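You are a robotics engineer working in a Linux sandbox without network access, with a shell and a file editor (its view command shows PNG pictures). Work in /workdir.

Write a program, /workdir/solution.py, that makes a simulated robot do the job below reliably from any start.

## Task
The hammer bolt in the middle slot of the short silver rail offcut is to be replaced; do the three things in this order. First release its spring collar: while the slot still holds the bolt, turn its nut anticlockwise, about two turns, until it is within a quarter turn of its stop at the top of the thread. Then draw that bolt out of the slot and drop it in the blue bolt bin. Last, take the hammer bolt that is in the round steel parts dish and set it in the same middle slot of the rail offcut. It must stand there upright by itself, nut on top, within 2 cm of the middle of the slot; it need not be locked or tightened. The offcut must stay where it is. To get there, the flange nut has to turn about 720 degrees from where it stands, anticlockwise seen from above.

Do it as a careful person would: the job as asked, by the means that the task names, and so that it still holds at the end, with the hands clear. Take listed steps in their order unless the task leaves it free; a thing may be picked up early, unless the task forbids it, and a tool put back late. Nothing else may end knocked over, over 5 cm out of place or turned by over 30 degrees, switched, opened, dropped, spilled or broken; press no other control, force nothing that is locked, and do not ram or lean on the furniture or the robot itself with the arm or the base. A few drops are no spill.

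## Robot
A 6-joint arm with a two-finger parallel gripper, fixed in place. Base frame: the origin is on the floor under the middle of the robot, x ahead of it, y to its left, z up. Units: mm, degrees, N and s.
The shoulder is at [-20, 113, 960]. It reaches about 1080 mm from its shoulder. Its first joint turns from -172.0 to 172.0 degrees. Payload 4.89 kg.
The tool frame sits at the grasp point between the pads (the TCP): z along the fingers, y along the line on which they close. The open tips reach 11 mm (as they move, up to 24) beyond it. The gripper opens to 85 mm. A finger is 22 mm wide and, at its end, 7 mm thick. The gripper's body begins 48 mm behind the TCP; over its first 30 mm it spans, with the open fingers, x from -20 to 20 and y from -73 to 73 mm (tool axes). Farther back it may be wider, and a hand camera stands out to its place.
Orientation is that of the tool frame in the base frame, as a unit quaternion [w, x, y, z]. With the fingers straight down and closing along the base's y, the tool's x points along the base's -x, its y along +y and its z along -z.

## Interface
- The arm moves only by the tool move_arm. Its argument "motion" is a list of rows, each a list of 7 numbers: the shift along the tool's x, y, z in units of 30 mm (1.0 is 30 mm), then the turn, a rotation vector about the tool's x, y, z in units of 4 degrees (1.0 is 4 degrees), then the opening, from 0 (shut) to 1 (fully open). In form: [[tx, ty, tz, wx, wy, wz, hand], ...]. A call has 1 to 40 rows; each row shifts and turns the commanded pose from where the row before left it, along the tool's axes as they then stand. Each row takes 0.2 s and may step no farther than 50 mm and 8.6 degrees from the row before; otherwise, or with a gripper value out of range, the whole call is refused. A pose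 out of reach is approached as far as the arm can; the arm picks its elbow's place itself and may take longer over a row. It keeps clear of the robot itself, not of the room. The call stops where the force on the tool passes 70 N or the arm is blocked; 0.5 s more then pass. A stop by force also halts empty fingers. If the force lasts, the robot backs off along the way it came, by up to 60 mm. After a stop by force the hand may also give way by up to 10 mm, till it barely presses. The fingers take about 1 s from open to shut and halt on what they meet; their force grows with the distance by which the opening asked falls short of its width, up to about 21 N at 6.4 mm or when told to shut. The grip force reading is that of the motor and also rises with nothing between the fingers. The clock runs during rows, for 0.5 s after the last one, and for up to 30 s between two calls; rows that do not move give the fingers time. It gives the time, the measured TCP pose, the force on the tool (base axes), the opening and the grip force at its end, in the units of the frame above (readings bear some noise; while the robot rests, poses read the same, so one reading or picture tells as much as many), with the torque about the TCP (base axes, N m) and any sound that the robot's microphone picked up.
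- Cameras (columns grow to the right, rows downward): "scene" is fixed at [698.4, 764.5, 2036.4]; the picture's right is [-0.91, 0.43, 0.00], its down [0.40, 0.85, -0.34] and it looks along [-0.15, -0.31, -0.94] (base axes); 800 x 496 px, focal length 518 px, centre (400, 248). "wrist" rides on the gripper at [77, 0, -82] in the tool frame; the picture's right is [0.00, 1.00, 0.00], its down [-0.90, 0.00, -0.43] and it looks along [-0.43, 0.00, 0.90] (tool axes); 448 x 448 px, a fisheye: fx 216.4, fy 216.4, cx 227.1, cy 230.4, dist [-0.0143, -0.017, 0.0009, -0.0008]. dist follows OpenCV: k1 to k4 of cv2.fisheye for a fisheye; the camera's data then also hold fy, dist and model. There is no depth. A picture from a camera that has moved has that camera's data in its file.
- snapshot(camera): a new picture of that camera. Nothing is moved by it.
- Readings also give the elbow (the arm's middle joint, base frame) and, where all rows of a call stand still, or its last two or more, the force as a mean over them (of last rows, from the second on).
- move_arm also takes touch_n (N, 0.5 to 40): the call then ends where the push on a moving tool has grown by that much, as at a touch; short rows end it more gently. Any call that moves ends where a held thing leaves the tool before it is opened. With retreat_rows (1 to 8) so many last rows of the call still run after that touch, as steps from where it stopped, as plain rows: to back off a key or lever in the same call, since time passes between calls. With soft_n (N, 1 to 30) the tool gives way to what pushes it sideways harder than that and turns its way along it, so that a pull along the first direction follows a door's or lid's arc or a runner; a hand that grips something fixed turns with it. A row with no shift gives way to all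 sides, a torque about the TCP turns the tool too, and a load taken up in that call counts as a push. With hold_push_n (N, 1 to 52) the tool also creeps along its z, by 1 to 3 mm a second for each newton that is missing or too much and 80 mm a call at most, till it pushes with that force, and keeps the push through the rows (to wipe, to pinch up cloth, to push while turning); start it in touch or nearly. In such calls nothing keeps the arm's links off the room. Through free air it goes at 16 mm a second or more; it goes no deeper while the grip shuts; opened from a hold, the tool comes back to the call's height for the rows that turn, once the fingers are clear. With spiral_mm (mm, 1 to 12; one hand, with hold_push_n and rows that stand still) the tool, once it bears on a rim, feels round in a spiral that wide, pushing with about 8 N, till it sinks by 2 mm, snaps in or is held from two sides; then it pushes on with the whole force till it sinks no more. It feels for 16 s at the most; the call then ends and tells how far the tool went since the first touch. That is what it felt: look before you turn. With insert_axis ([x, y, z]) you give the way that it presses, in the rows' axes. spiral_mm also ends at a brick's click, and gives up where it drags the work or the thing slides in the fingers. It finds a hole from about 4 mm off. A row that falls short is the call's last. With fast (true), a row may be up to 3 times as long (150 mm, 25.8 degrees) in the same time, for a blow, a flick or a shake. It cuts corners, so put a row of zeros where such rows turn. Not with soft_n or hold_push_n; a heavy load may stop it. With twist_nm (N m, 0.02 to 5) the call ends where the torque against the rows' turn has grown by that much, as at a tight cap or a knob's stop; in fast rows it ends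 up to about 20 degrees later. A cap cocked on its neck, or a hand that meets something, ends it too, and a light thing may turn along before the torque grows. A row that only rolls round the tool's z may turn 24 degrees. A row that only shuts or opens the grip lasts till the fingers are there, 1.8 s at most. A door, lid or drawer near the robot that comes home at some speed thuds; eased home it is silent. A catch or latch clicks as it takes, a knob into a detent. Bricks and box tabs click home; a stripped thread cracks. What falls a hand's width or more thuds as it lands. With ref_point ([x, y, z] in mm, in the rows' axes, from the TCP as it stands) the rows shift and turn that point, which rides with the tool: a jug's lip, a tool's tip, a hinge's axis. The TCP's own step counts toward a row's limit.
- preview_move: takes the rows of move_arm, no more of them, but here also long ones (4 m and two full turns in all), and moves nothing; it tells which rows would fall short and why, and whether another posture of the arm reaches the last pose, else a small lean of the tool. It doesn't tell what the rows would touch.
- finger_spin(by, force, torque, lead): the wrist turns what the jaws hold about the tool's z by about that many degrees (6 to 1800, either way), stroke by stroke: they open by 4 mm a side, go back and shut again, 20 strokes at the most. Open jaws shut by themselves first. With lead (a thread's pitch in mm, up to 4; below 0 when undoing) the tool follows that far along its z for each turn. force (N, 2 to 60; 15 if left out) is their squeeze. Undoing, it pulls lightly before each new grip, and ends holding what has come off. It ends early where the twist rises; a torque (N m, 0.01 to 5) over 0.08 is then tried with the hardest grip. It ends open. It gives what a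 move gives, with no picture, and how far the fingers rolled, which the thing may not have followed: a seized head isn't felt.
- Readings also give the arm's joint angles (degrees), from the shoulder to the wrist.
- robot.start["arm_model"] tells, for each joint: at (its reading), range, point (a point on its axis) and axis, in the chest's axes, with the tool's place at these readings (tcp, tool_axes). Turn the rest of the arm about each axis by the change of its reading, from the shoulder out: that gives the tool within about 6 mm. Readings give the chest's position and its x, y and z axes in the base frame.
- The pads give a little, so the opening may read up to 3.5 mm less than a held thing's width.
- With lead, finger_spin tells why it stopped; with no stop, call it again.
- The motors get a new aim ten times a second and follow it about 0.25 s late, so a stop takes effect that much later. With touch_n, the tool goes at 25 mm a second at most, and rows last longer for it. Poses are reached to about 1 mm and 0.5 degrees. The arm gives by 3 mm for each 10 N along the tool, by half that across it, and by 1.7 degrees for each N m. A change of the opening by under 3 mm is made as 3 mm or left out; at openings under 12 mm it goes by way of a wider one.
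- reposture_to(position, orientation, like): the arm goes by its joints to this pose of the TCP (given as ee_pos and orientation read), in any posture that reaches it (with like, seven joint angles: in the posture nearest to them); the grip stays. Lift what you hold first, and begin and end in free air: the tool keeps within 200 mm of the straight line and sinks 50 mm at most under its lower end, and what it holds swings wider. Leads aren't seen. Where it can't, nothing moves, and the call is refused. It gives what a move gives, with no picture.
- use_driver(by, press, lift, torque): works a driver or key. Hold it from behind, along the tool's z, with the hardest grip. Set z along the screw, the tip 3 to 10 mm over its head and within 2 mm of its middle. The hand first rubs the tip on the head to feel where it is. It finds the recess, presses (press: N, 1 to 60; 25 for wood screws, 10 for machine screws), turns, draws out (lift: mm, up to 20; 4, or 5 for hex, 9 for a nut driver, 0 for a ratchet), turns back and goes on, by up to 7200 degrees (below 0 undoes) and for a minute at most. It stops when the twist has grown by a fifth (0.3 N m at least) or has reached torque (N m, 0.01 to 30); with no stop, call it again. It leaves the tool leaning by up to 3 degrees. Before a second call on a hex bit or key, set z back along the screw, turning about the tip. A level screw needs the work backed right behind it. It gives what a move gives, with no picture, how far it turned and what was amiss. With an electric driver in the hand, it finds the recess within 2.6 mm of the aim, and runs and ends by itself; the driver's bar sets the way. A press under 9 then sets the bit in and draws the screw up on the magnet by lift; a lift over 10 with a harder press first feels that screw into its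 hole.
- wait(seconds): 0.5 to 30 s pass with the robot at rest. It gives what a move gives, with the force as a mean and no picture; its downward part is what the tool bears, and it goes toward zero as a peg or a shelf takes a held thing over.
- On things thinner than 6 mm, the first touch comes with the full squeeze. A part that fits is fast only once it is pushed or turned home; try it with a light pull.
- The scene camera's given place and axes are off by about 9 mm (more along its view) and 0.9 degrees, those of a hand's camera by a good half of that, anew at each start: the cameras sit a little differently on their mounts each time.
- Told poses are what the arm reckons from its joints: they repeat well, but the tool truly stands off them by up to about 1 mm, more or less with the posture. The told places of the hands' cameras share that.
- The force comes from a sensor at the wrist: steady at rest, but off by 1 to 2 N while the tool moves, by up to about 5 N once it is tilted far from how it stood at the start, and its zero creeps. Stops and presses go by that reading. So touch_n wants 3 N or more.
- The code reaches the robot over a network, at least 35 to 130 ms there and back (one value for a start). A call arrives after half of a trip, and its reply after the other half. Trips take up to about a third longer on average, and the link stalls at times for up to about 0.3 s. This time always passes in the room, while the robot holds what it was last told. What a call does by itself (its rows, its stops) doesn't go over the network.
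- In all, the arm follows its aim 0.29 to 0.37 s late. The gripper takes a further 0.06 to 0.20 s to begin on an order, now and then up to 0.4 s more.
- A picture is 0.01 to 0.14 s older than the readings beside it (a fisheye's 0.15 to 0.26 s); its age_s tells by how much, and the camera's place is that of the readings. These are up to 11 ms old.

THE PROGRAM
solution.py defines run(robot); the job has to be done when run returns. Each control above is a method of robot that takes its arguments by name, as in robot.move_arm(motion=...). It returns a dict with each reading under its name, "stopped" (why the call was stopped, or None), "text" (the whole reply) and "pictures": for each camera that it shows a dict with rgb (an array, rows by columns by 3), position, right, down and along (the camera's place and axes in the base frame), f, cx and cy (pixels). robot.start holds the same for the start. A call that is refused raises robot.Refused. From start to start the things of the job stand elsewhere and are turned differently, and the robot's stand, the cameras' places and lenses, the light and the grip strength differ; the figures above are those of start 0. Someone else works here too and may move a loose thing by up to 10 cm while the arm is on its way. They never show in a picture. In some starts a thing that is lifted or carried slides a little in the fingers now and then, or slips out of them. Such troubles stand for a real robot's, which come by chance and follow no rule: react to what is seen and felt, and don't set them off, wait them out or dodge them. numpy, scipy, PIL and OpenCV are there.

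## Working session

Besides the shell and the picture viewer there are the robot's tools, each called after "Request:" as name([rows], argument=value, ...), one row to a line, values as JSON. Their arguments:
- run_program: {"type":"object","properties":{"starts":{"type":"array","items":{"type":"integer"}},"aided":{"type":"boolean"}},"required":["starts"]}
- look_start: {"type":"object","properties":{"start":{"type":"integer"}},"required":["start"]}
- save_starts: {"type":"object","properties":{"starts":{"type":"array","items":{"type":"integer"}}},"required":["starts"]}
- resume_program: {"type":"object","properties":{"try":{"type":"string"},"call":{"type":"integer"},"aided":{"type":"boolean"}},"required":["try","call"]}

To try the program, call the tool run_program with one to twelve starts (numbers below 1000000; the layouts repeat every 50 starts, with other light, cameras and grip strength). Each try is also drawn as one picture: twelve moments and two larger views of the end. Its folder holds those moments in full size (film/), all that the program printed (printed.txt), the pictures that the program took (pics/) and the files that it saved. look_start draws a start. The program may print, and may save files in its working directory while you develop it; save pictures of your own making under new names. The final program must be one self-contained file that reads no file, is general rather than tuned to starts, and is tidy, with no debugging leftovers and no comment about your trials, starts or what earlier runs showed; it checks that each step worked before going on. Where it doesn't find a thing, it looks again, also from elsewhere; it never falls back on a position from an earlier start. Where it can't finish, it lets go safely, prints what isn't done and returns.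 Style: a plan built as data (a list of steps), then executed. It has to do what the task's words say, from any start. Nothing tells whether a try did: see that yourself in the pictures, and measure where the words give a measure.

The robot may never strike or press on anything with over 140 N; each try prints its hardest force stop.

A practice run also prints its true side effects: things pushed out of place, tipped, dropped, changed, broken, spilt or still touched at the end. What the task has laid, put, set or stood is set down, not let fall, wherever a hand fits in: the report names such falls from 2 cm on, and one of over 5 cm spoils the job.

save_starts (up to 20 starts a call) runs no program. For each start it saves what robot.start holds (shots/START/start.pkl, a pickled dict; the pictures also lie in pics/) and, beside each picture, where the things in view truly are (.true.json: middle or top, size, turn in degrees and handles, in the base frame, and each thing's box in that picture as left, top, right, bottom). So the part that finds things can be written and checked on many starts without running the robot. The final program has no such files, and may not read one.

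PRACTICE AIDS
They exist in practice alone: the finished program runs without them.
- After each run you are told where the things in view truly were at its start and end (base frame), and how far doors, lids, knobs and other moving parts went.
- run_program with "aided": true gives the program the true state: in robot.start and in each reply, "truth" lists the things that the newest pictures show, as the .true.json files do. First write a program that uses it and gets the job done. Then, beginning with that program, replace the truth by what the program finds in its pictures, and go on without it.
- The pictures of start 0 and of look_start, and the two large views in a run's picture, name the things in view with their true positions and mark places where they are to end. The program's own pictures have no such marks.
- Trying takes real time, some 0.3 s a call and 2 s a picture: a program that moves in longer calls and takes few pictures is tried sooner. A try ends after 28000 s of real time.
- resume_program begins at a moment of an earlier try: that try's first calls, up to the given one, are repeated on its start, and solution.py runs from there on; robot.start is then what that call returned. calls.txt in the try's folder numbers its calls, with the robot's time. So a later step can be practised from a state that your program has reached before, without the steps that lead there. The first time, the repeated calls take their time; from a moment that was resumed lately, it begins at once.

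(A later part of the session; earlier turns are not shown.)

Request:
run_program(starts=[51,57,60,63,64,74,75,79,86,89,105,112], aided=false)

```text
start 51: the program ran to its end; ended at 286 s after 122 calls; force stops 0; side effects: none; picture: runs/026_start51/film.png
truly, at the start (base frame, mm): flange nut middle [331.0, 772.0, 975.0], turned to 720.0 degrees (shut 0.0, open 3703.0); bolt bin middle [693.0, 439.0, 912.0], turned -42.0 degrees; rail offcut middle [331.0, 772.0, 900.0], turned -32.0 degrees
truly, at the end (base frame, mm): flange nut middle [688.0, 435.0, 894.0], turned to 0.0 degrees (shut 0.0, open 3703.0); bolt bin middle [693.0, 439.0, 912.0], turned -42.0 degrees; hammer bolt middle [331.0, 771.0, 965.0], turned -33.0 degrees; rail offcut middle [331.0, 772.0, 900.0], turned -32.0 degrees; flange nut middle [331.0, 771.0, 979.0], turned to 0.0 degrees (shut 0.0, open 3703.0); sprung washer middle [331.0, 771.0, 953.0], slid to -0.0 (shut 0.0, open 18.0); slotted rail middle [291.0, 1050.0, 900.0], turned 0.0 degrees; steel parts dish middle [420.0, 440.0, 871.0], turned 0.0 degrees
truly, parts that move: flange nut turns from 0 (shut) to 3703 (open) degrees: 720 at the start, 720 to 720 on the way, 720 at the end; flange nut turns from 0 (shut) to 3703 (open) degrees: 720 at the start, 720 to 720 on the way, 720 at the end; sprung washer slides from 0 (shut) to 18 (open) mm: -0 at the start, -0 to -0 on the way, -0 at the end; flange nut turns from 0 (shut) to 3703 (open) degrees: 0 at the start, 0 to 0 on the way, 0 at the end; flange nut turns from 0 (shut) to 3703 (open) degrees: 720 at the start, 720 to 720 on the way, 720 at the end; flange nut turns from 0 (shut) to 3703 (open) degrees: 630.2 at the start, 630.1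 to 630.2 on the way, 630.1 at the end; flange nut turns from 0 (shut) to 3703 (open) degrees: 510.3 at the start, 510.3 to 510.3 on the way, 510.3 at the end; flange nut turns from 0 (shut) to 3703 (open) degrees: 510.2 at the start, 390.3 to 510.2 on the way, 390.3 at the end
The bolt is replaced.

start 57: the program ran to its end; ended at 231 s after 96 calls; force stops 0; side effects: none; picture: runs/026_start57/film.png
truly, at the start (base frame, mm): flange nut middle [806.0, 68.0, 975.0], turned to 720.0 degrees (shut 0.0, open 3703.0); hammer bolt middle [806.0, 68.0, 965.0], turned -88.0 degrees; bolt bin middle [475.0, -79.0, 912.0], turned 2.0 degrees; hammer bolt middle [490.0, 130.0, 890.0], turned -90.0 degrees; rail offcut middle [806.0, 68.0, 900.0], turned -88.0 degrees
truly, at the end (base frame, mm): flange nut middle [476.0, -59.0, 894.0], turned to 0.0 degrees (shut 0.0, open 3703.0); hammer bolt middle [476.0, -59.0, 880.0], turned -106.0 degrees; bolt bin middle [475.0, -79.0, 913.0], turned 2.0 degrees; hammer bolt middle [806.0, 70.0, 965.0], turned -88.0 degrees; rail offcut middle [806.0, 68.0, 900.0], turned -88.0 degrees; flange nut middle [806.0, 70.0, 979.0], turned to 0.0 degrees (shut 0.0, open 3703.0); sprung washer middle [806.0, 70.0, 953.0], slid to -0.0 (shut 0.0, open 18.0); marker pen middle [780.0, -190.0, 859.0], turned -65.0 degrees; ring spanner middle [696.0, -203.0, 854.0], turned -78.0 degrees; short bracket middle [920.0, -230.0, 856.0], turned -20.0 degrees; steel parts dish middle [490.0, 130.0, 871.0], turned -90.0 degrees; slotted rail middle [1100.0, 259.0, 900.0], turned -90.0 degrees; sprung washer middle [476.0, -59.0, 868.0], slid to -0.0 (shut 0.0, open 18.0)
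truly, parts that move: flange nut turns from 0 (shut) to 3703 (open) degrees: 720 at the start, 720 to 720 on the way, 720 at the end; flange nut turns from 0 (shut) to 3703 (open) degrees: 720 at the start, 720 to 720 on the way, 720 at the end; sprung washer slides from 0 (shut) to 18 (open) mm: -0 at the start, -0 to -0 on the way, -0 at the end; flange nut turns from 0 (shut) to 3703 (open) degrees: 0 at the start, 0 to 0 on the way, 0 at the end; flange nut turns from 0 (shut) to 3703 (open) degrees: 640 at the start, 518.9 to 640 on the way, 518.9 at the end; flange nut turns from 0 (shut) to 3703 (open) degrees: 519.8 at the start, 399.7 to 519.8 on the way, 399.7 at the end; flange nut turns from 0 (shut) to 3703 (open) degrees: 518.2 at the start, 398.1 to 518.2 on the way, 398.1 at the end; flange nut turns from 0 (shut) to 3703 (open) degrees: 280.1 at the start, 160.9 to 280.1 on the way, 160.9 at the end
The bolt is replaced.

start 60: the program ran to its end; ended at 235 s after 97 calls; force stops 0; side effects: none; picture: runs/026_start60/film.png
truly, at the start (base frame, mm): flange nut middle [672.0, 497.0, 975.0], turned to 720.0 degrees (shut 0.0, open 3703.0); hammer bolt middle [672.0, 497.0, 965.0], turned -27.0 degrees; bolt bin middle [556.0, -5.0, 912.0], turned 49.0 degrees; rail offcut middle [672.0, 497.0, 900.0], turned -27.0 degrees
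truly, at the end (base frame, mm): flange nut middle [543.0, 9.0, 894.0], turned to 0.0 degrees (shut 0.0, open 3703.0); bolt bin middle [556.0, -5.0, 913.0], turned 49.0 degrees; hammer bolt middle [672.0, 498.0, 965.0], turned -29.0 degrees; rail offcut middle [672.0, 497.0, 900.0], turned -27.0 degrees; flange nut middle [672.0, 498.0, 979.0], turned to 0.0 degrees (shut 0.0, open 3703.0); sprung washer middle [672.0, 498.0, 953.0], slid to -0.0 (shut 0.0, open 18.0); slotted rail middle [736.0, 749.0, 900.0], turned -45.0 degrees; marker pen middle [827.0, 205.0, 859.0], turned -20.0 degrees; short bracket middle [954.0, 276.0, 856.0], turned 25.0 degrees
truly, parts that move: flange nut turns from 0 (shut) to 3703 (open) degrees: 720 at the start, 720 to 720 on the way, 720 at the end; flange nut turns from 0 (shut) to 3703 (open) degrees: 720 at the start, 720 to 720 on the way, 720 at the end; sprung washer slides from 0 (shut) to 18 (open) mm: -0 at the start, -0 to -0 on the way, -0 at the end; flange nut turns from 0 (shut) to 3703 (open) degrees: 0 at the start, 0 to 0 on the way, 0 at the end; flange nut turns from 0 (shut) to 3703 (open) degrees: 720 at the start, 720 to 720 on the way, 720 at the end; flange nut turns from 0 (shut) to 3703 (open) degrees: 606.8 at the start, 606.8 to 606.8 on the way, 606.8 at the end; flange nut turns from 0 (shut) to 3703 (open) degrees: 606.7 at the start, 606.7 to 606.7 on the way, 606.7 at the end; flange nut turns from 0 (shut) to 3703 (open) degrees: 606.5 at the start, 606.5 to 606.5 on the way, 606.5 at the end
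The bolt is replaced.

start 63: the program ran to its end; ended at 291 s after 139 calls; force stops 0; side effects: none; picture: runs/026_start63/film.png
truly, at the start (base frame, mm): flange nut middle [456.0, 617.0, 975.0], turned to 720.0 degrees (shut 0.0, open 3703.0); hammer bolt middle [456.0, 617.0, 965.0], turned -7.0 degrees; bolt bin middle [988.0, 400.0, 912.0], turned -155.0 degrees; hammer bolt middle [470.0, 390.0, 890.0], turned 0.0 degrees; rail offcut middle [456.0, 617.0, 900.0], turned -7.0 degrees
truly, at the end (base frame, mm): flange nut middle [382.0, 601.0, 990.0], turned to 0.0 degrees (shut 0.0, open 3703.0); hammer bolt middle [382.0, 601.0, 976.0], turned -59.0 degrees; bolt bin middle [984.0, 399.0, 912.0], turned -154.0 degrees; hammer bolt middle [455.0, 616.0, 965.0], turned -7.0 degrees; rail offcut middle [456.0, 617.0, 900.0], turned -7.0 degrees; flange nut middle [455.0, 616.0, 979.0], turned to 0.0 degrees (shut 0.0, open 3703.0); sprung washer middle [455.0, 616.0, 953.0], slid to -0.0 (shut 0.0, open 18.0); sprung washer middle [382.0, 601.0, 964.0], slid to -0.0 (shut 0.0, open 18.0); steel parts dish middle [470.0, 390.0, 871.0], turned 0.0 degrees; marker pen middle [790.0, 680.0, 859.0], turned 25.0 degrees
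truly, parts that move: flange nut turns from 0 (shut) to 3703 (open) degrees: 720 at the start, 0 to 720 on the way, 0 at the end; flange nut turns from 0 (shut) to 3703 (open) degrees: 720 at the start, 720 to 720 on the way, 720 at the end; sprung washer slides from 0 (shut) to 18 (open) mm: -0 at the start, -0 to -0 on the way, -0 at the end; flange nut turns from 0 (shut) to 3703 (open) degrees: 0 at the start, 0 to 0 on the way, 0 at the end; flange nut turns from 0 (shut) to 3703 (open) degrees: 720 at the start, 720 to 720 on the way, 720 at the end; flange nut turns from 0 (shut) to 3703 (open) degrees: 608.4 at the start, 607.8 to 608.4 on the way, 607.8 at the end; flange nut turns from 0 (shut) to 3703 (open) degrees: 489.5 at the start, 369.6 to 489.5 on the way, 369.6 at the end; flange nut turns from 0 (shut) to 3703 (open) degrees: 367.1 at the start, 367.1 to 367.1 on the way, 367.1 at the end
Trouble: the hand met something on its way down.
Trouble: the hand met something on its way down.
Trouble: the hand met something on its way down.
Trouble: the hand met something on its way down.
Not done: drop the old bolt in the bin.

start 64: the program ran to its end; ended at 359 s after 175 calls; force stops 0; side effects: none; picture: runs/026_start64/film.png
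truly, at the start (base frame, mm): flange nut middle [838.0, 355.0, 975.0], turned to 720.0 degrees (shut 0.0, open 3703.0); bolt bin middle [954.0, -238.0, 912.0], turned 65.0 degrees; rail offcut middle [838.0, 355.0, 900.0], turned -49.0 degrees
truly, at the end (base frame, mm): hammer bolt middle [1026.0, -296.0, 869.0], turned -139.0 degrees; bolt bin middle [954.0, -238.0, 912.0], turned 65.0 degrees; hammer bolt middle [837.0, 357.0, 965.0], turned -50.0 degrees; rail offcut middle [838.0, 355.0, 900.0], turned -49.0 degrees; flange nut middle [837.0, 357.0, 979.0], turned to 0.4 degrees (shut 0.0, open 3703.0); sprung washer middle [837.0, 357.0, 953.0], slid to -0.0 (shut 0.0, open 18.0); slotted rail middle [984.0, 572.0, 900.0], turned -45.0 degrees
truly, parts that move: flange nut turns from 0 (shut) to 3703 (open) degrees: 720 at the start, 0.4 to 720 on the way, 0.4 at the end; flange nut turns from 0 (shut) to 3703 (open) degrees: 720 at the start, 720 to 720 on the way, 720 at the end; sprung washer slides from 0 (shut) to 18 (open) mm: -0 at the start, -0 to -0 on the way, -0 at the end; flange nut turns from 0 (shut) to 3703 (open) degrees: 0 at the start, 0 to 0 on the way, 0 at the end; flange nut turns from 0 (shut) to 3703 (open) degrees: 720 at the start, 569.1 to 720 on the way, 569.1 at the end; flange nut turns from 0 (shut) to 3703 (open) degrees: 688.9 at the start, 569.3 to 688.9 on the way, 569.3 at the end; flange nut turns from 0 (shut) to 3703 (open) degrees: 509.1 at the start, 328.7 to 509.1 on the way, 328.7 at the end; flange nut turns from 0 (shut) to 3703 (open) degrees: 266.9 at the start, 149.3 to 266.9 on the way, 149.3 at the end
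The bolt is replaced.

start 74: the program ran to its end; ended at 264 s after 114 calls; force stops 0; side effects: none; picture: runs/026_start74/film.png
truly, at the start (base frame, mm): flange nut middle [855.0, 121.0, 975.0], turned to 720.0 degrees (shut 0.0, open 3703.0); bolt bin middle [910.0, -220.0, 912.0], turned -129.0 degrees; rail offcut middle [855.0, 121.0, 900.0], turned -119.0 degrees
truly, at the end (base frame, mm): flange nut middle [899.0, -210.0, 894.0], turned to 0.0 degrees (shut 0.0, open 3703.0); hammer bolt middle [899.0, -210.0, 880.0], turned -154.0 degrees; bolt bin middle [910.0, -220.0, 912.0], turned -129.0 degrees; hammer bolt middle [854.0, 120.0, 965.0], turned 61.0 degrees; rail offcut middle [855.0, 121.0, 900.0], turned -119.0 degrees; flange nut middle [854.0, 120.0, 979.0], turned to 0.0 degrees (shut 0.0, open 3703.0); sprung washer middle [854.0, 120.0, 953.0], slid to -0.0 (shut 0.0, open 18.0); steel parts dish middle [643.0, -21.0, 871.0], turned -45.0 degrees; marker pen middle [1075.0, -42.0, 859.0], turned -20.0 degrees; ring spanner middle [1025.0, -111.0, 854.0], turned -33.0 degrees; sprung washer middle [899.0, -210.0, 868.0], slid to -0.0 (shut 0.0, open 18.0)
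truly, parts that move: flange nut turns from 0 (shut) to 3703 (open) degrees: 720 at the start, 720 to 720 on the way, 720 at the end; flange nut turns from 0 (shut) to 3703 (open) degrees: 720 at the start, 720 to 720 on the way, 720 at the end; sprung washer slides from 0 (shut) to 18 (open) mm: -0 at the start, -0 to -0 on the way, -0 at the end; flange nut turns from 0 (shut) to 3703 (open) degrees: 0 at the start, 0 to 0 on the way, 0 at the end; flange nut turns from 0 (shut) to 3703 (open) degrees: 604.6 at the start, 604.6 to 604.6 on the way, 604.6 at the end; flange nut turns from 0 (shut) to 3703 (open) degrees: 484.8 at the start, 365.1 to 484.8 on the way, 365.1 at the end; flange nut turns from 0 (shut) to 3703 (open) degrees: 245.6 at the start, 125.9 to 245.6 on the way, 125.9 at the end; flange nut turns from 0 (shut) to 3703 (open) degrees: 125.9 at the start, -0 to 125.9 on the way, 0 at the end
The bolt is replaced.

start 75: the program ran to its end; ended at 188 s after 87 calls; force stops 0; side effects: none; picture: runs/026_start75/film.png
truly, at the start (base frame, mm): flange nut middle [777.0, -204.0, 975.0], turned to 720.0 degrees (shut 0.0, open 3703.0); bolt bin middle [368.0, -576.0, 912.0], turned -2.0 degrees; hammer bolt middle [390.0, -170.0, 890.0], turned -90.0 degrees; rail offcut middle [777.0, -204.0, 900.0], turned 26.0 degrees; flange nut middle [390.0, -170.0, 904.0], turned to 0.0 degrees (shut 0.0, open 3703.0); sprung washer middle [390.0, -170.0, 878.0], slid to -0.0 (shut 0.0, open 18.0); steel parts dish middle [390.0, -170.0, 871.0], turned -90.0 degrees; sprung washer middle [777.0, -204.0, 953.0], slid to -0.0 (shut 0.0, open 18.0)
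truly, at the end (base frame, mm): flange nut middle [371.0, -557.0, 894.0], turned to 0.0 degrees (shut 0.0, open 3703.0); bolt bin middle [368.0, -576.0, 912.0], turned -2.0 degrees; hammer bolt middle [390.0, -170.0, 890.0], turned -90.0 degrees; rail offcut middle [777.0, -204.0, 900.0], turned 26.0 degrees; flange nut middle [390.0, -170.0, 904.0], turned to 0.0 degrees (shut 0.0, open 3703.0); sprung washer middle [390.0, -170.0, 878.0], slid to -0.0 (shut 0.0, open 18.0); steel parts dish middle [390.0, -170.0, 871.0], turned -90.0 degrees
truly, parts that move: flange nut turns from 0 (shut) to 3703 (open) degrees: 720 at the start, 720 to 720 on the way, 720 at the end; flange nut turns from 0 (shut) to 3703 (open) degrees: 0 at the start, 0 to 0 on the way, 0 at the end; sprung washer slides from 0 (shut) to 18 (open) mm: -0 at the start, -0 to -0 on the way, -0 at the end; flange nut turns from 0 (shut) to 3703 (open) degrees: 720 at the start, 720 to 720 on the way, 720 at the end; flange nut turns from 0 (shut) to 3703 (open) degrees: 655.5 at the start, 535.2 to 655.5 on the way, 535.2 at the end; flange nut turns from 0 (shut) to 3703 (open) degrees: 535.3 at the start, 535.2 to 535.3 on the way, 535.2 at the end; flange nut turns from 0 (shut) to 3703 (open) degrees: 416.5 at the start, 416.2 to 416.5 on the way, 416.2 at the end; flange nut turns from 0 (shut) to 3703 (open) degrees: 296 at the start, 175.5 to 296 on the way, 175.5 at the end
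Trouble: the arm can't reach a pose.
Trouble: the arm can't reach a pose.
Trouble: the arm can't reach a pose.
Trouble: the arm can't reach a pose.
Not done: take the new bolt from the dish; set the new bolt in the middle slot; take the hand clear.

start 79: the program ran to its end; ended at 246 s after 102 calls; force stops 0; side effects: none; picture: runs/026_start79/film.png
truly, at the start (base frame, mm): flange nut middle [842.0, 65.0, 975.0], turned to 720.0 degrees (shut 0.0, open 3703.0); bolt bin middle [559.0, -570.0, 912.0], turned 178.0 degrees; hammer bolt middle [490.0, -70.0, 890.0], turned -90.0 degrees; rail offcut middle [842.0, 65.0, 900.0], turned 137.0 degrees
truly, at the end (base frame, mm): flange nut middle [560.0, -563.0, 894.0], turned to 0.0 degrees (shut 0.0, open 3703.0); bolt bin middle [559.0, -570.0, 912.0], turned 178.0 degrees; hammer bolt middle [841.0, 65.0, 965.0], turned -44.0 degrees; rail offcut middle [842.0, 65.0, 900.0], turned 137.0 degrees; flange nut middle [841.0, 65.0, 979.0], turned to 0.0 degrees (shut 0.0, open 3703.0); sprung washer middle [841.0, 65.0, 953.0], slid to -0.0 (shut 0.0, open 18.0); slotted rail middle [1100.0, 58.0, 900.0], turned -90.0 degrees
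truly, parts that move: flange nut turns from 0 (shut) to 3703 (open) degrees: 720 at the start, 0 to 720 on the way, 0 at the end; flange nut turns from 0 (shut) to 3703 (open) degrees: 720 at the start, 720 to 720 on the way, 720 at the end; sprung washer slides from 0 (shut) to 18 (open) mm: -0 at the start, -0 to -0 on the way, -0 at the end; flange nut turns from 0 (shut) to 3703 (open) degrees: 0 at the start, 0 to 0 on the way, -0 at the end; flange nut turns from 0 (shut) to 3703 (open) degrees: 625.1 at the start, 625.1 to 625.1 on the way, 625.1 at the end; flange nut turns from 0 (shut) to 3703 (open) degrees: 505.6 at the start, 385.6 to 505.6 on the way, 385.6 at the end; flange nut turns from 0 (shut) to 3703 (open) degrees: 266.2 at the start, 146 to 266.2 on the way, 146 at the end; flange nut turns from 0 (shut) to 3703 (open) degrees: 146 at the start, 146 to 146 on the way, 146 at the end
The bolt is replaced.

start 86: the program ran to its end; ended at 241 s after 97 calls; force stops 0; side effects: none; picture: runs/026_start86/film.png
truly, at the start (base frame, mm): flange nut middle [848.0, 309.0, 975.0], turned to 720.0 degrees (shut 0.0, open 3703.0); bolt bin middle [958.0, -313.0, 912.0], turned 177.0 degrees; rail offcut middle [848.0, 309.0, 900.0], turned 137.0 degrees; flange nut middle [643.0, -21.0, 904.0], turned to 0.0 degrees (shut 0.0, open 3703.0)
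truly, at the end (base frame, mm): flange nut middle [973.0, -398.0, 866.0], turned to 0.0 degrees (shut 0.0, open 3703.0); hammer bolt middle [961.0, -391.0, 869.0], turned -141.0 degrees; bolt bin middle [958.0, -313.0, 912.0], turned 177.0 degrees; hammer bolt middle [847.0, 309.0, 965.0], turned -44.0 degrees; rail offcut middle [848.0, 309.0, 900.0], turned 137.0 degrees; flange nut middle [847.0, 309.0, 979.0], turned to 0.1 degrees (shut 0.0, open 3703.0); sprung washer middle [847.0, 309.0, 953.0], slid to -0.0 (shut 0.0, open 18.0); slotted rail middle [984.0, 501.0, 900.0], turned -45.0 degrees
truly, parts that move: flange nut turns from 0 (shut) to 3703 (open) degrees: 720 at the start, 720 to 720 on the way, 720 at the end; flange nut turns from 0 (shut) to 3703 (open) degrees: 0 at the start, 0 to 0 on the way, 0 at the end; sprung washer slides from 0 (shut) to 18 (open) mm: -0 at the start, -0 to -0 on the way, -0 at the end; flange nut turns from 0 (shut) to 3703 (open) degrees: 607.4 at the start, 607.2 to 607.4 on the way, 607.2 at the end; flange nut turns from 0 (shut) to 3703 (open) degrees: 488.1 at the start, 368.1 to 488.1 on the way, 368.1 at the end; flange nut turns from 0 (shut) to 3703 (open) degrees: 248.4 at the start, 127 to 248.4 on the way, 127 at the end; flange nut turns from 0 (shut) to 3703 (open) degrees: 128.1 at the start, -0 to 128.1 on the way, -0 at the end; flange nut turns from 0 (shut) to 3703 (open) degrees: 0 at the start, 0 to 0 on the way, 0 at the end
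The bolt is replaced.

start 89: the program ran to its end; ended at 232 s after 96 calls; force stops 0; side effects: none; picture: runs/026_start89/film.png
truly, at the start (base frame, mm): flange nut middle [265.0, 817.0, 975.0], turned to 720.0 degrees (shut 0.0, open 3703.0); hammer bolt middle [265.0, 817.0, 965.0], turned 160.0 degrees; bolt bin middle [786.0, 421.0, 912.0], turned -60.0 degrees; rail offcut middle [265.0, 817.0, 900.0], turned 160.0 degrees
truly, at the end (base frame, mm): flange nut middle [771.0, 414.0, 894.0], turned to 0.0 degrees (shut 0.0, open 3703.0); bolt bin middle [786.0, 421.0, 912.0], turned -60.0 degrees; hammer bolt middle [265.0, 817.0, 965.0], turned -21.0 degrees; rail offcut middle [265.0, 817.0, 900.0], turned 160.0 degrees; flange nut middle [265.0, 817.0, 979.0], turned to 0.1 degrees (shut 0.0, open 3703.0); sprung washer middle [265.0, 817.0, 953.0], slid to -0.0 (shut 0.0, open 18.0); slotted rail middle [241.0, 1050.0, 900.0], turned 0.0 degrees
truly, parts that move: flange nut turns from 0 (shut) to 3703 (open) degrees: 720 at the start, 0 to 720 on the way, 0 at the end; flange nut turns from 0 (shut) to 3703 (open) degrees: 720 at the start, 720 to 720 on the way, 720 at the end; sprung washer slides from 0 (shut) to 18 (open) mm: -0 at the start, -0 to -0 on the way, -0 at the end; flange nut turns from 0 (shut) to 3703 (open) degrees: 0 at the start, 0 to 0 on the way, -0 at the end; flange nut turns from 0 (shut) to 3703 (open) degrees: 720 at the start, 515 to 720 on the way, 515 at the end; flange nut turns from 0 (shut) to 3703 (open) degrees: 636.6 at the start, 635.4 to 636.6 on the way, 635.4 at the end; flange nut turns from 0 (shut) to 3703 (open) degrees: 515 at the start, 515 to 515 on the way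, 515 at the end; flange nut turns from 0 (shut) to 3703 (open) degrees: 515 at the start, 515 to 515 on the way, 515 at the end
The bolt is replaced.

start 105: the program ran to its end; ended at 239 s after 93 calls; force stops 0; side effects: none; picture: runs/026_start105/film.png
truly, at the start (base frame, mm): flange nut middle [777.0, 302.0, 975.0], turned to 720.0 degrees (shut 0.0, open 3703.0); bolt bin middle [911.0, -220.0, 912.0], turned -119.0 degrees; rail offcut middle [777.0, 302.0, 900.0], turned 97.0 degrees
truly, at the end (base frame, mm): flange nut middle [899.0, -214.0, 894.0], turned to 0.0 degrees (shut 0.0, open 3703.0); bolt bin middle [911.0, -220.0, 912.0], turned -119.0 degrees; hammer bolt middle [777.0, 304.0, 965.0], turned 96.0 degrees; rail offcut middle [777.0, 302.0, 900.0], turned 97.0 degrees; flange nut middle [777.0, 304.0, 979.0], turned to 0.0 degrees (shut 0.0, open 3703.0); sprung washer middle [777.0, 304.0, 953.0], slid to -0.0 (shut 0.0, open 18.0); slotted rail middle [984.0, 502.0, 900.0], turned -45.0 degrees; steel parts dish middle [643.0, -21.0, 871.0], turned -45.0 degrees
truly, parts that move: flange nut turns from 0 (shut) to 3703 (open) degrees: 720 at the start, 720 to 720 on the way, 720 at the end; flange nut turns from 0 (shut) to 3703 (open) degrees: 720 at the start, 720 to 720 on the way, 720 at the end; sprung washer slides from 0 (shut) to 18 (open) mm: -0 at the start, -0 to -0 on the way, -0 at the end; flange nut turns from 0 (shut) to 3703 (open) degrees: 0 at the start, 0 to 0 on the way, 0 at the end; flange nut turns from 0 (shut) to 3703 (open) degrees: 626.8 at the start, 626.8 to 626.8 on the way, 626.8 at the end; flange nut turns from 0 (shut) to 3703 (open) degrees: 625.4 at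 the start, 625.4 to 625.4 on the way, 625.4 at the end; flange nut turns from 0 (shut) to 3703 (open) degrees: 624.8 at the start, 624.8 to 624.8 on the way, 624.8 at the end; flange nut turns from 0 (shut) to 3703 (open) degrees: 504.4 at the start, 504.4 to 504.4 on the way, 504.4 at the end
The bolt is replaced.

start 112: the program ran to its end; ended at 243 s after 103 calls; force stops 0; side effects: none; picture: runs/026_start112/film.png
truly, at the start (base frame, mm): flange nut middle [839.0, 174.0, 975.0], turned to 720.0 degrees (shut 0.0, open 3703.0); hammer bolt middle [839.0, 174.0, 965.0], turned -50.0 degrees; bolt bin middle [884.0, -251.0, 912.0], turned -29.0 degrees; rail offcut middle [839.0, 174.0, 900.0], turned -50.0 degrees; flange nut middle [643.0, -21.0, 904.0], turned to 0.0 degrees (shut 0.0, open 3703.0); sprung washer middle [643.0, -21.0, 878.0], slid to -0.0 (shut 0.0, open 18.0); steel parts dish middle [643.0, -21.0, 871.0], turned -45.0 degrees
truly, at the end (base frame, mm): flange nut middle [897.0, -233.0, 894.0], turned to 0.0 degrees (shut 0.0, open 3703.0); hammer bolt middle [897.0, -233.0, 880.0], turned -82.0 degrees; bolt bin middle [884.0, -251.0, 912.0], turned -29.0 degrees; hammer bolt middle [840.0, 173.0, 965.0], turned -50.0 degrees; rail offcut middle [839.0, 174.0, 900.0], turned -50.0 degrees; flange nut middle [840.0, 173.0, 979.0], turned to 0.0 degrees (shut 0.0, open 3703.0); sprung washer middle [840.0, 173.0, 953.0], slid to -0.0 (shut 0.0, open 18.0); steel parts dish middle [643.0, -21.0, 871.0], turned -45.0 degrees; marker pen middle [1075.0, -42.0, 859.0], turned -20.0 degrees; slotted rail middle [984.0, 502.0, 900.0], turned -45.0 degrees; ring spanner middle [1025.0, -111.0, 854.0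], turned -33.0 degrees
truly, parts that move: flange nut turns from 0 (shut) to 3703 (open) degrees: 720 at the start, 720 to 720 on the way, 720 at the end; flange nut turns from 0 (shut) to 3703 (open) degrees: 0 at the start, 0 to 0 on the way, 0 at the end; sprung washer slides from 0 (shut) to 18 (open) mm: -0 at the start, -0 to -0 on the way, -0 at the end; flange nut turns from 0 (shut) to 3703 (open) degrees: 720 at the start, 720 to 720 on the way, 720 at the end; flange nut turns from 0 (shut) to 3703 (open) degrees: 607.8 at the start, 607.8 to 607.8 on the way, 607.8 at the end; flange nut turns from 0 (shut) to 3703 (open) degrees: 607.8 at the start, 607.8 to 607.8 on the way, 607.8 at the end; flange nut turns from 0 (shut) to 3703 (open) degrees: 607.8 at the start, 607.8 to 607.8 on the way, 607.8 at the end; flange nut turns from 0 (shut) to 3703 (open) degrees: 489.9 at the start, 370 to 489.9 on the way, 370 at the end
The bolt is replaced.
```

```bash
cd /workdir && ls runs | tail -20 && cat runs/026_start63/printed.txt && cat runs/026_start75/printed.txt && wc -l src/*.py
```

```text
023_start31
023_start32
024_start29
024_start33
024_start34
025_start35
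025_start37
025_start38
026_start105
026_start112
026_start51
026_start57
026_start60
026_start63
026_start64
026_start74
026_start75
026_start79
026_start86
026_start89
Trouble: the hand met something on its way down.
Trouble: the hand met something on its way down.
Trouble: the hand met something on its way down.
Trouble: the hand met something on its way down.
Not done: drop the old bolt in the bin.
Trouble: the arm can't reach a pose.
Trouble: the arm can't reach a pose.
Trouble: the arm can't reach a pose.
Trouble: the arm can't reach a pose.
Not done: take the new bolt from the dish; set the new bolt in the middle slot; take the hand clear.
  144 src/a_head.py
  116 src/b_arm.py
  158 src/c_view.py
  119 src/d_things.py
  151 src/e_bolt.py
  163 src/f_cell.py
  452 src/g_job.py
   59 src/h_plan.py
 1362 total
```

```bash
cd /workdir && cat src/a_head.py src/b_arm.py src/f_cell.py
```

```text
"""Replace the hammer bolt in the middle slot of the rail offcut.

Lengths are in mm and angles in degrees, in the robot's base frame unless a name says otherwise.
"""
import copy
import itertools
from functools import cached_property
from typing import Callable, NamedTuple

import cv2
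import numpy as np
from scipy import ndimage
from scipy.spatial import ConvexHull
from scipy.spatial.transform import Rotation

UP = np.array([0.0, 0.0, 1.0])

# The hand.
FINGERTIP = 24.1            # how far the shut fingers reach past the TCP
FINGER_HALF_WIDTH = 11.0
WRIST_EYE = np.array([77.0, 0.0, -82.0])
WORK_OPENING = 46.0
MOST_ROLL = 140.0           # either way from the middle of the last joint's range
VIEWING_LEAN = 20           # lets the wrist camera see a held bolt's head past its washer
LOST_HOLD = "left the tool"

# The bolt, from its foot up.
FLANGE_HEIGHT = 35.0        # with the nut at its stop
STUD_TOP = 51.7
FREE_SHANK = 16.3           # how far under the flange the fingertips stay clear of the washer
HALF_TILT = 45.0            # it can rest on its head's edge and its washer's rim
LYING_TILT = 103.0          # or on the rims of its washer and its flange
RESTING_HEIGHTS = {0.0: FLANGE_HEIGHT, HALF_TILT: 28.6, LYING_TILT: 12.8}   # of the flange's middle
SEAT_DEPTH = 11.0           # how far the foot lies under the rail's top when the washer rests on it
FLANGE_WIDTH = 25.5
FLATS_WIDTH = 18.0
HEAD_LENGTH = 34.0
PITCH = 1.75
NUT_TRAVEL = 720.0          # to the stop, roughly

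# The bench.
USUAL_BENCH_HEIGHT = 850.0  # only a first guess: the height is felt
TRAVEL_HEIGHT = 205.0       # over the bench
REACH = 1120.0
HOVER_RADIUS = 880.0

# Shifts across the slot and twists with which a bolt that catches is lifted again.
SHAKES = [(0, 0), (0, -3), (0.8, -3), (-0.8, -3), (0, -7), (1.5, 0), (-1.5, 0), (0, 4)]
# Sideways shifts of the head's near and far end to try at the slot, the likeliest first.
PECKS = sorted(itertools.product(np.arange(-2, 3) * 1.2, np.arange(-3, 4) * 1.2),
               key=lambda ends: np.hypot(ends[0] / 0.7, ends[1] / 1.1))

# Pictures.
FAINT_EDGE = 0.05           # change of log brightness per pixel
UNSEEN_SUPPORT = 0.4
GOOD_MATCH = 0.48
BOLT_MATCH = 0.28


class Trouble(Exception):
    """A step can't be finished."""


def choose(choices, lack):
    """The first of the choices; it is trouble if there is none."""
    for choice in choices:
        return choice
    raise Trouble(lack)


# ---------------------------------------------------------------- geometry

def wrap(angle, period=360.0):
    return (angle + period / 2) % period - period / 2


def heading(angle):
    return np.array([np.cos(np.radians(angle)), np.sin(np.radians(angle)), 0.0])


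def bearing(vector):
    return float(np.degrees(np.arctan2(vector[1], vector[0])))


def turn(rotvec):
    return Rotation.from_rotvec(rotvec, degrees=True).as_matrix()


def rotvec_of(matrix):
    return Rotation.from_matrix(matrix).as_rotvec(degrees=True)


def at_height(point, z):
    return np.array([point[0], point[1], z], float)


def plan_view(centre, radius, cell):
    """A level square of points round a centre, laid out like the pixels of a picture."""
    ticks = np.arange(-int(radius / cell), int(radius / cell) + 1) * cell
    return centre + np.stack(np.broadcast_arrays(ticks, ticks[:, None], 0.0), -1)


def fingers_down(azimuth, lean=0.0):
    """Tool axes with the camera behind the azimuth and the fingers leaning towards it."""
    return turn(UP * azimuth) @ np.diag([-1.0, 1.0, -1.0]) @ turn([0, -lean, 0])


def swing_to(direction):
    """The shortest turn that takes the vertical to this direction, as a rotation vector."""
    axis = np.cross(UP, direction)
    size = np.linalg.norm(axis)
    return axis / max(size, 1e-9) * np.degrees(np.arctan2(size, direction[2]))


def split(axes):
    """Tool axes as an azimuth and a swing away from straight down."""
    swing = swing_to(-axes[:, 2])
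    return bearing(-(turn(-swing) @ axes)[:, 0]), swing


def lowest_fingertip(place, axes):
    return place[2] + FINGERTIP * axes[2, 2] - FINGER_HALF_WIDTH * abs(axes[2, 0])


def grip_pose(point, azimuth, lean, depth):
    """The tool's pose with the point on its axis, this far past the TCP."""
    axes = fingers_down(azimuth, lean)
    return point - depth * axes[:, 2], axes


def flange_grip(flange, azimuth, lean, under=FREE_SHANK):
    """The tool's pose with a flange on its axis and the lowest fingertip this far under it."""
    axes = fingers_down(azimuth, lean)
    return grip_pose(flange, azimuth, lean, (under + lowest_fingertip(np.zeros(3), axes)) / axes[2, 2])


def hand_points(opening):
    """Corners of the fingers, knuckles, palm, camera and wrist, in the tool's axes."""
    half = opening / 2
    sections = [(-11, 11, half + 7, FINGERTIP), (-11, 11, half + 12, 5), (-12, 12, half + 18, -14),
                (-16, 16, half + 32, -28), (-20, 20, 58 + 0.35 * half, -48), (-38, 38, 58 + 0.35 * half, -78),
                (62, 95, 15, -74), (-70, 100, 22, -105), (-50, 50, 50, -150), (-70, 70, 70, -210)]
    return np.array([(x, y, z) for back, front, side, z in sections
                     for x in np.linspace(back, front, 3) for y in np.linspace(-side, side, 5)])


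# ---------------------------------------------------------------- the arm

class Arm:
    """Moves the tool to poses in the base frame and keeps track of the commanded pose."""

    FULL_OPENING = 85.0
    ELBOW_RESERVE = 9.0
    TURN_STEP = 7.5
    CONTACT_FORCE = 10.0

    def __init__(self, robot):
        self.robot = robot
        self.reading = robot.start
        self.aim, self.aim_axes = self.place, self.axes
        self.arrived = True
        self.opening = min(self.width, self.FULL_OPENING)
        model = robot.start["arm_model"]
        column, shoulder, _, elbow, wrist, _, flange = np.array(model["point"])
        across, tool_z = np.array(model["axis"][1]), np.array(model["tool_axes"])[:, 2]
        tcp, hinge = np.array(model["tcp"]), np.array(model["axis"][5])
        self.column = column + robot.start["chest position"]
        self.side_offset = (flange - column) @ across
        self.wrist_link = abs((flange - wrist) @ hinge)
        self.hand_length = (tcp - wrist) @ tool_z
        links = (np.cross(elbow - shoulder, across), np.cross(wrist - elbow, across))
        self.longest_span = sum(map(np.linalg.norm, links)) - self.ELBOW_RESERVE

    @property
    def place(self):
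        return np.array(self.reading["ee_pos"], float)

    @property
    def axes(self):
        return Rotation.from_quat(np.roll(self.reading["orientation"], -1)).as_matrix()

    @property
    def width(self):
        return self.reading["gripper_width"]

    @property
    def hand(self):
        return self.place, self.axes, self.width

    def outward(self, place):
        """The azimuth at which the last joint stands in the middle of its range."""
        offset = np.asarray(place, float) - self.column
        return bearing(offset) - np.degrees(np.arcsin(self.side_offset / max(np.hypot(*offset[:2]), 200)))

    def reaches(self, place, axes):
        wrist = place - self.hand_length * axes[:, 2]
        out = heading(self.outward(wrist))
        link = np.cross(axes[:, 2], np.cross(UP, out))
        link *= np.copysign(self.wrist_link, link @ out) / np.linalg.norm(link)
        span = wrist - link - self.column
        return np.hypot(span @ out, span[2]) < self.longest_span

    def within_reach(self, place, axes):
        """These axes, leaned outward as far as is needed to reach the place."""
        hinge = np.cross(heading(self.outward(place)), UP)
        leaned = [turn(hinge * lean) @ axes for lean in range(0, 60, 2)]
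        return next((a for a in leaned if self.reaches(place, a)), leaned[-1])

    def line(self, place, axes, step):
        """Waypoints on a straight line, turning the way round that the last joint allows."""
        (first, swing0), (last, swing1) = split(self.aim_axes), split(axes)
        out0, out1 = self.outward(self.aim), self.outward(place)
        first, last = out0 + wrap(first - out0), out1 + wrap(last - out1)
        angle = abs(last - first) + np.linalg.norm(swing1 - swing0)
        count = int(np.ceil(max(1, np.linalg.norm(place - self.aim) / step, angle / self.TURN_STEP)))
        return [(self.aim + share * (place - self.aim),
                 turn(swing0 + share * (swing1 - swing0)) @ fingers_down(first + share * (last - first)))
                for share in np.arange(1, count + 1) / count]

    def _follow(self, waypoints, **options):
        """Runs through the waypoints. Returns why it was stopped, or None."""
        poses = [(self.aim, self.aim_axes), *waypoints]
        rows = [[*(a.T @ (q - p) / 30), *(rotvec_of(a.T @ b) / 4), self.opening / self.FULL_OPENING]
                for (p, a), (q, b) in zip(poses, waypoints)]
        for start in range(0, len(rows), 40):
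            self.reading = self.robot.move_arm(motion=np.array(rows[start:start + 40]).tolist(), **options)
            if self.reading["stopped"]:
                break
        stopped, (place, axes) = self.reading["stopped"], waypoints[-1]
        askew = np.linalg.norm(rotvec_of(self.axes.T @ axes)) > 1.0
        self.arrived = not stopped and not askew and np.linalg.norm(self.place - place) < 1.8
        self.aim = place if self.arrived else self.place
        self.aim_axes = self.axes if askew or "measured one" in (stopped or "") else axes
        return stopped

    def move(self, place, axes=None, step=35.0, **options):
        """Goes to the pose in a straight line. Returns why it was stopped, or None."""
        place = np.asarray(place, float)
        axes = self.aim_axes if axes is None else axes
        settle = [] if options else [(place, axes)]
        for _ in range(3):
            stopped = self._follow(self.line(place, axes, step) + settle, **options)
            if stopped or self.arrived:
                return stopped
            if np.linalg.norm(self.reading["ft_force"]) > self.CONTACT_FORCE:
                return "it is held back"
        raise Trouble("the arm can't reach a pose")

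    def swivel(self, centre, angle, rise=0.0, **options):
        """Turns the hand about the vertical through a centre, anticlockwise seen from above."""
        count = int(np.ceil(abs(angle) / self.TURN_STEP))
        shares = np.arange(1, count + 1) / count
        return self._follow([(centre + turn(UP * angle * s) @ (self.aim - centre) + UP * rise * s,
                              turn(UP * angle * s) @ self.aim_axes) for s in shares], **options)

    def open_to(self, opening):
        """Opens or shuts the fingers on the spot. Returns the width they come to."""
        self.opening = opening
        self.reading = self.robot.move_arm(motion=[[0.0] * 6 + [opening / self.FULL_OPENING]])
        return self.width


# ---------------------------------------------------------------- looking and moving about the bench

class Workplace:
    """What has been learnt about the bench so far, and the ways to look at it and move over it."""

    def __init__(self, robot):
        self.robot = robot
        self.arm = Arm(robot)
        self.first_hand = self.arm.hand
        self.bench = USUAL_BENCH_HEIGHT
        self.mount = None
        self.seen = {}
        self.lean = 0.0         # at which the hand carries its load upright

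    def within(self, kind, points):
        """Which of the points lie over a thing of this kind, as far as its place is known."""
        return kind.name in self.seen and kind.beside(self.seen[kind.name], points) < 0

    def surface(self, points):
        """The height of what a bolt would rest on at these points."""
        return self.bench + sum(kind.floor * self.within(kind, points) for kind in KINDS)

    def room(self, point):
        """How far a point lies from the nearest wall."""
        return min(abs(kind.beside(self.seen[kind.name], point)) for kind in KINDS if kind.name in self.seen)

    def clearance(self, place, axes, opening):
        """How far the hand would stay from the things whose places are known."""
        points, gaps = place + hand_points(opening) @ axes.T, [np.inf]
        for kind in KINDS:
            if kind.name in self.seen:
                pose = self.seen[kind.name]
                beside = kind.beside(pose, points)
                if kind.floor < kind.height and self.within(kind, place + FINGERTIP * axes[:, 2]):
                    beside = -beside - 8
                gaps.append(np.maximum(beside, points[:, 2] - self.bench - kind.height).min())
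        return min(gaps)

    def fits(self, place, axes, opening=WORK_OPENING, margin=0.0):
        """Whether the hand can come down into this pose."""
        return (abs(wrap(split(axes)[0] - self.arm.outward(place))) < MOST_ROLL
                and self.arm.reaches(place, axes) and self.arm.reaches(place + UP * 40, axes)
                and self.clearance(place, axes, opening) > margin)

    def go(self, place, axes=None, step=35.0):
        """A move through free air, in which only losing the bolt is no surprise."""
        stopped = self.feel(place, axes, step)
        if stopped:
            raise Trouble(f"the hand met something ({stopped})")

    def feel(self, place, axes=None, step=2.0, **options):
        """A move that may be stopped. Returns why it was, or None."""
        stopped = self.arm.move(place, axes, step, **options)
        if stopped and LOST_HOLD in stopped:
            raise Trouble("the bolt slipped out of the fingers")
        return stopped

    def travel(self, place, axes=None):
        """Goes to a pose, crossing over everything on the bench if it is far off."""
        arm, safe = self.arm, self.bench + TRAVEL_HEIGHT
        axes = arm.within_reach(place, fingers_down(arm.outward(place), self.lean)) if axes is None else axes
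        on_the_way = arm.line(place, axes, 15.0)[:-1]
        if (np.linalg.norm((place - arm.aim)[:2]) > 100
                or any(self.clearance(*pose, arm.opening) < 5 for pose in on_the_way)):
            for stop, wanted in ((arm.aim, arm.aim_axes), (place, axes)):
                if stop[2] < safe - 1:
                    self.go(at_height(stop, safe), arm.within_reach(at_height(stop, safe), wanted))
        self.go(place, axes)

    def hover(self, place):
        """Goes over the place, or as near to it as the arm gets with little lean."""
        offset = (place - self.arm.column) * [1, 1, 0]
        self.travel(place - offset * max(0.0, 1 - HOVER_RADIUS / np.linalg.norm(offset)))

    def camera(self, reply, name, hand):
        if name != "wrist":
            return Camera(reply["pictures"][name])
        camera = Camera(reply["pictures"][name], hand)
        return camera if self.mount is None else camera.remount(self.mount)

    def look(self, name="wrist"):
        return self.camera(self.robot.snapshot(camera=name), name, self.arm.hand)

    def spot(self, camera, kind, centre, radius):
        """The poses at which the picture shows a thing of this kind, the best match first."""
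        calibrated = camera.hand is not None and self.mount is not None
        poses = []
        for match, pose in sightings(camera, kind, at_height(centre, self.bench + kind.height), radius,
                                     1.0 if calibrated else 9.0):
            if match > GOOD_MATCH and all(np.linalg.norm(pose.place - p.place) > 60 for p in poses):
                poses.append(pose)
        return poses

    def clues(self, kind):
        """Places worth a close look: where the thing was last, then what other viewpoints suggest."""
        if kind.name in self.seen:
            yield self.seen[kind.name].place
        ahead = bearing(self.arm.place - self.arm.column)
        for side in (None, 0, 40, -40, 80, -80):
            if side is not None:
                self.travel(at_height(self.arm.column + 520 * heading(ahead + side), self.bench + 400))
            for camera in (self.look("scene"), self.look()):
                yield from (pose.place for pose in self.spot(camera, kind, self.arm.column, REACH)[:2])

    def find(self, kind):
        """Hovers over the thing and measures it from there."""
        for clue in self.clues(kind):
            for _ in range(2):
                self.hover(at_height(clue, self.bench + max(kind.height + 160, 230)))
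                poses = self.spot(self.look(), kind, clue, 150)
                if not poses:
                    break
                self.seen[kind.name] = poses[0]
                if np.linalg.norm((poses[0].place - clue)[:2]) < 45:
                    return poses[0]
                clue = poses[0].place
        raise Trouble(f"the {kind.name} is nowhere to be seen")

    def look_round(self, ground):
        """Three slanting pictures from just above a bolt that may be here, from sides that aren't blocked."""
        arm, views, cameras = self.arm, [], []
        arm.opening = 70.0
        for side in (0, -60, 60, -100, 100, -140, 140):
            place, axes = grip_pose(ground + UP * 70, arm.outward(ground) + side, 20, FINGERTIP)
            while self.clearance(place, arm.within_reach(place, axes), arm.opening) < 8:
                place = place + UP * 5
            axes = arm.within_reach(place, axes)
            sight = np.linspace(ground + UP * 5 + grid(20, 20), place + axes @ WRIST_EYE, 40)
            blocked = sum(np.sum(self.within(kind, sight) & (sight[..., 2] < self.bench + kind.height))
                          for kind in (OFFCUT, BIN))
            views.append((blocked, abs(side), side, place, axes))
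        for *_, place, axes in sorted(sorted(views)[:3], key=lambda view: view[2]):
            self.travel(place, axes)
            cameras.append(self.look())
        return cameras

    def inspect(self, guesses, radius):
        """Looks closely for a bolt that is posed like one of the guesses. Returns it, or None."""
        centre = at_height(guesses[0].flange, self.surface(guesses[0].flange))
        bolt = measure_bolt(self.look_round(centre), guesses, radius)
        if bolt is not None and np.linalg.norm((bolt.flange - centre)[:2]) > 12:
            return measure_bolt(self.look_round(at_height(bolt.flange, centre[2])), [bolt], 6)
        return bolt

    def changes(self, near):
        """Places round a point that look different now from the starting pose, the likeliest first."""
        self.arm.opening = self.arm.FULL_OPENING
        self.travel(*self.first_hand[:2])
        ground = plan_view(near, 400, 4.0)
        ground[..., 2] = self.surface(ground) + FLANGE_WIDTH / 2
        change = 0.0
        for name in ("scene", "wrist"):
            before, now = self.camera(self.robot.start, name, self.first_hand), self.look(name)
            shown = before.shows(ground) & now.shows(ground)
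            if shown.any():
                gap = sample(now.tones, now.project(ground)) - sample(before.tones, before.project(ground))
                gap = abs(gap - np.median(gap[shown], axis=0)).max(-1) * shown
                change = np.maximum(change, cv2.GaussianBlur(cv2.medianBlur(gap, 5), (0, 0), 3))
        peaks = (change == ndimage.maximum_filter(change, 15)) & (change > 0.1)
        remoteness = np.linalg.norm((ground[peaks] - near)[:, :2], axis=1) + 150
        return ground[peaks][np.argsort(remoteness / change[peaks])]
```

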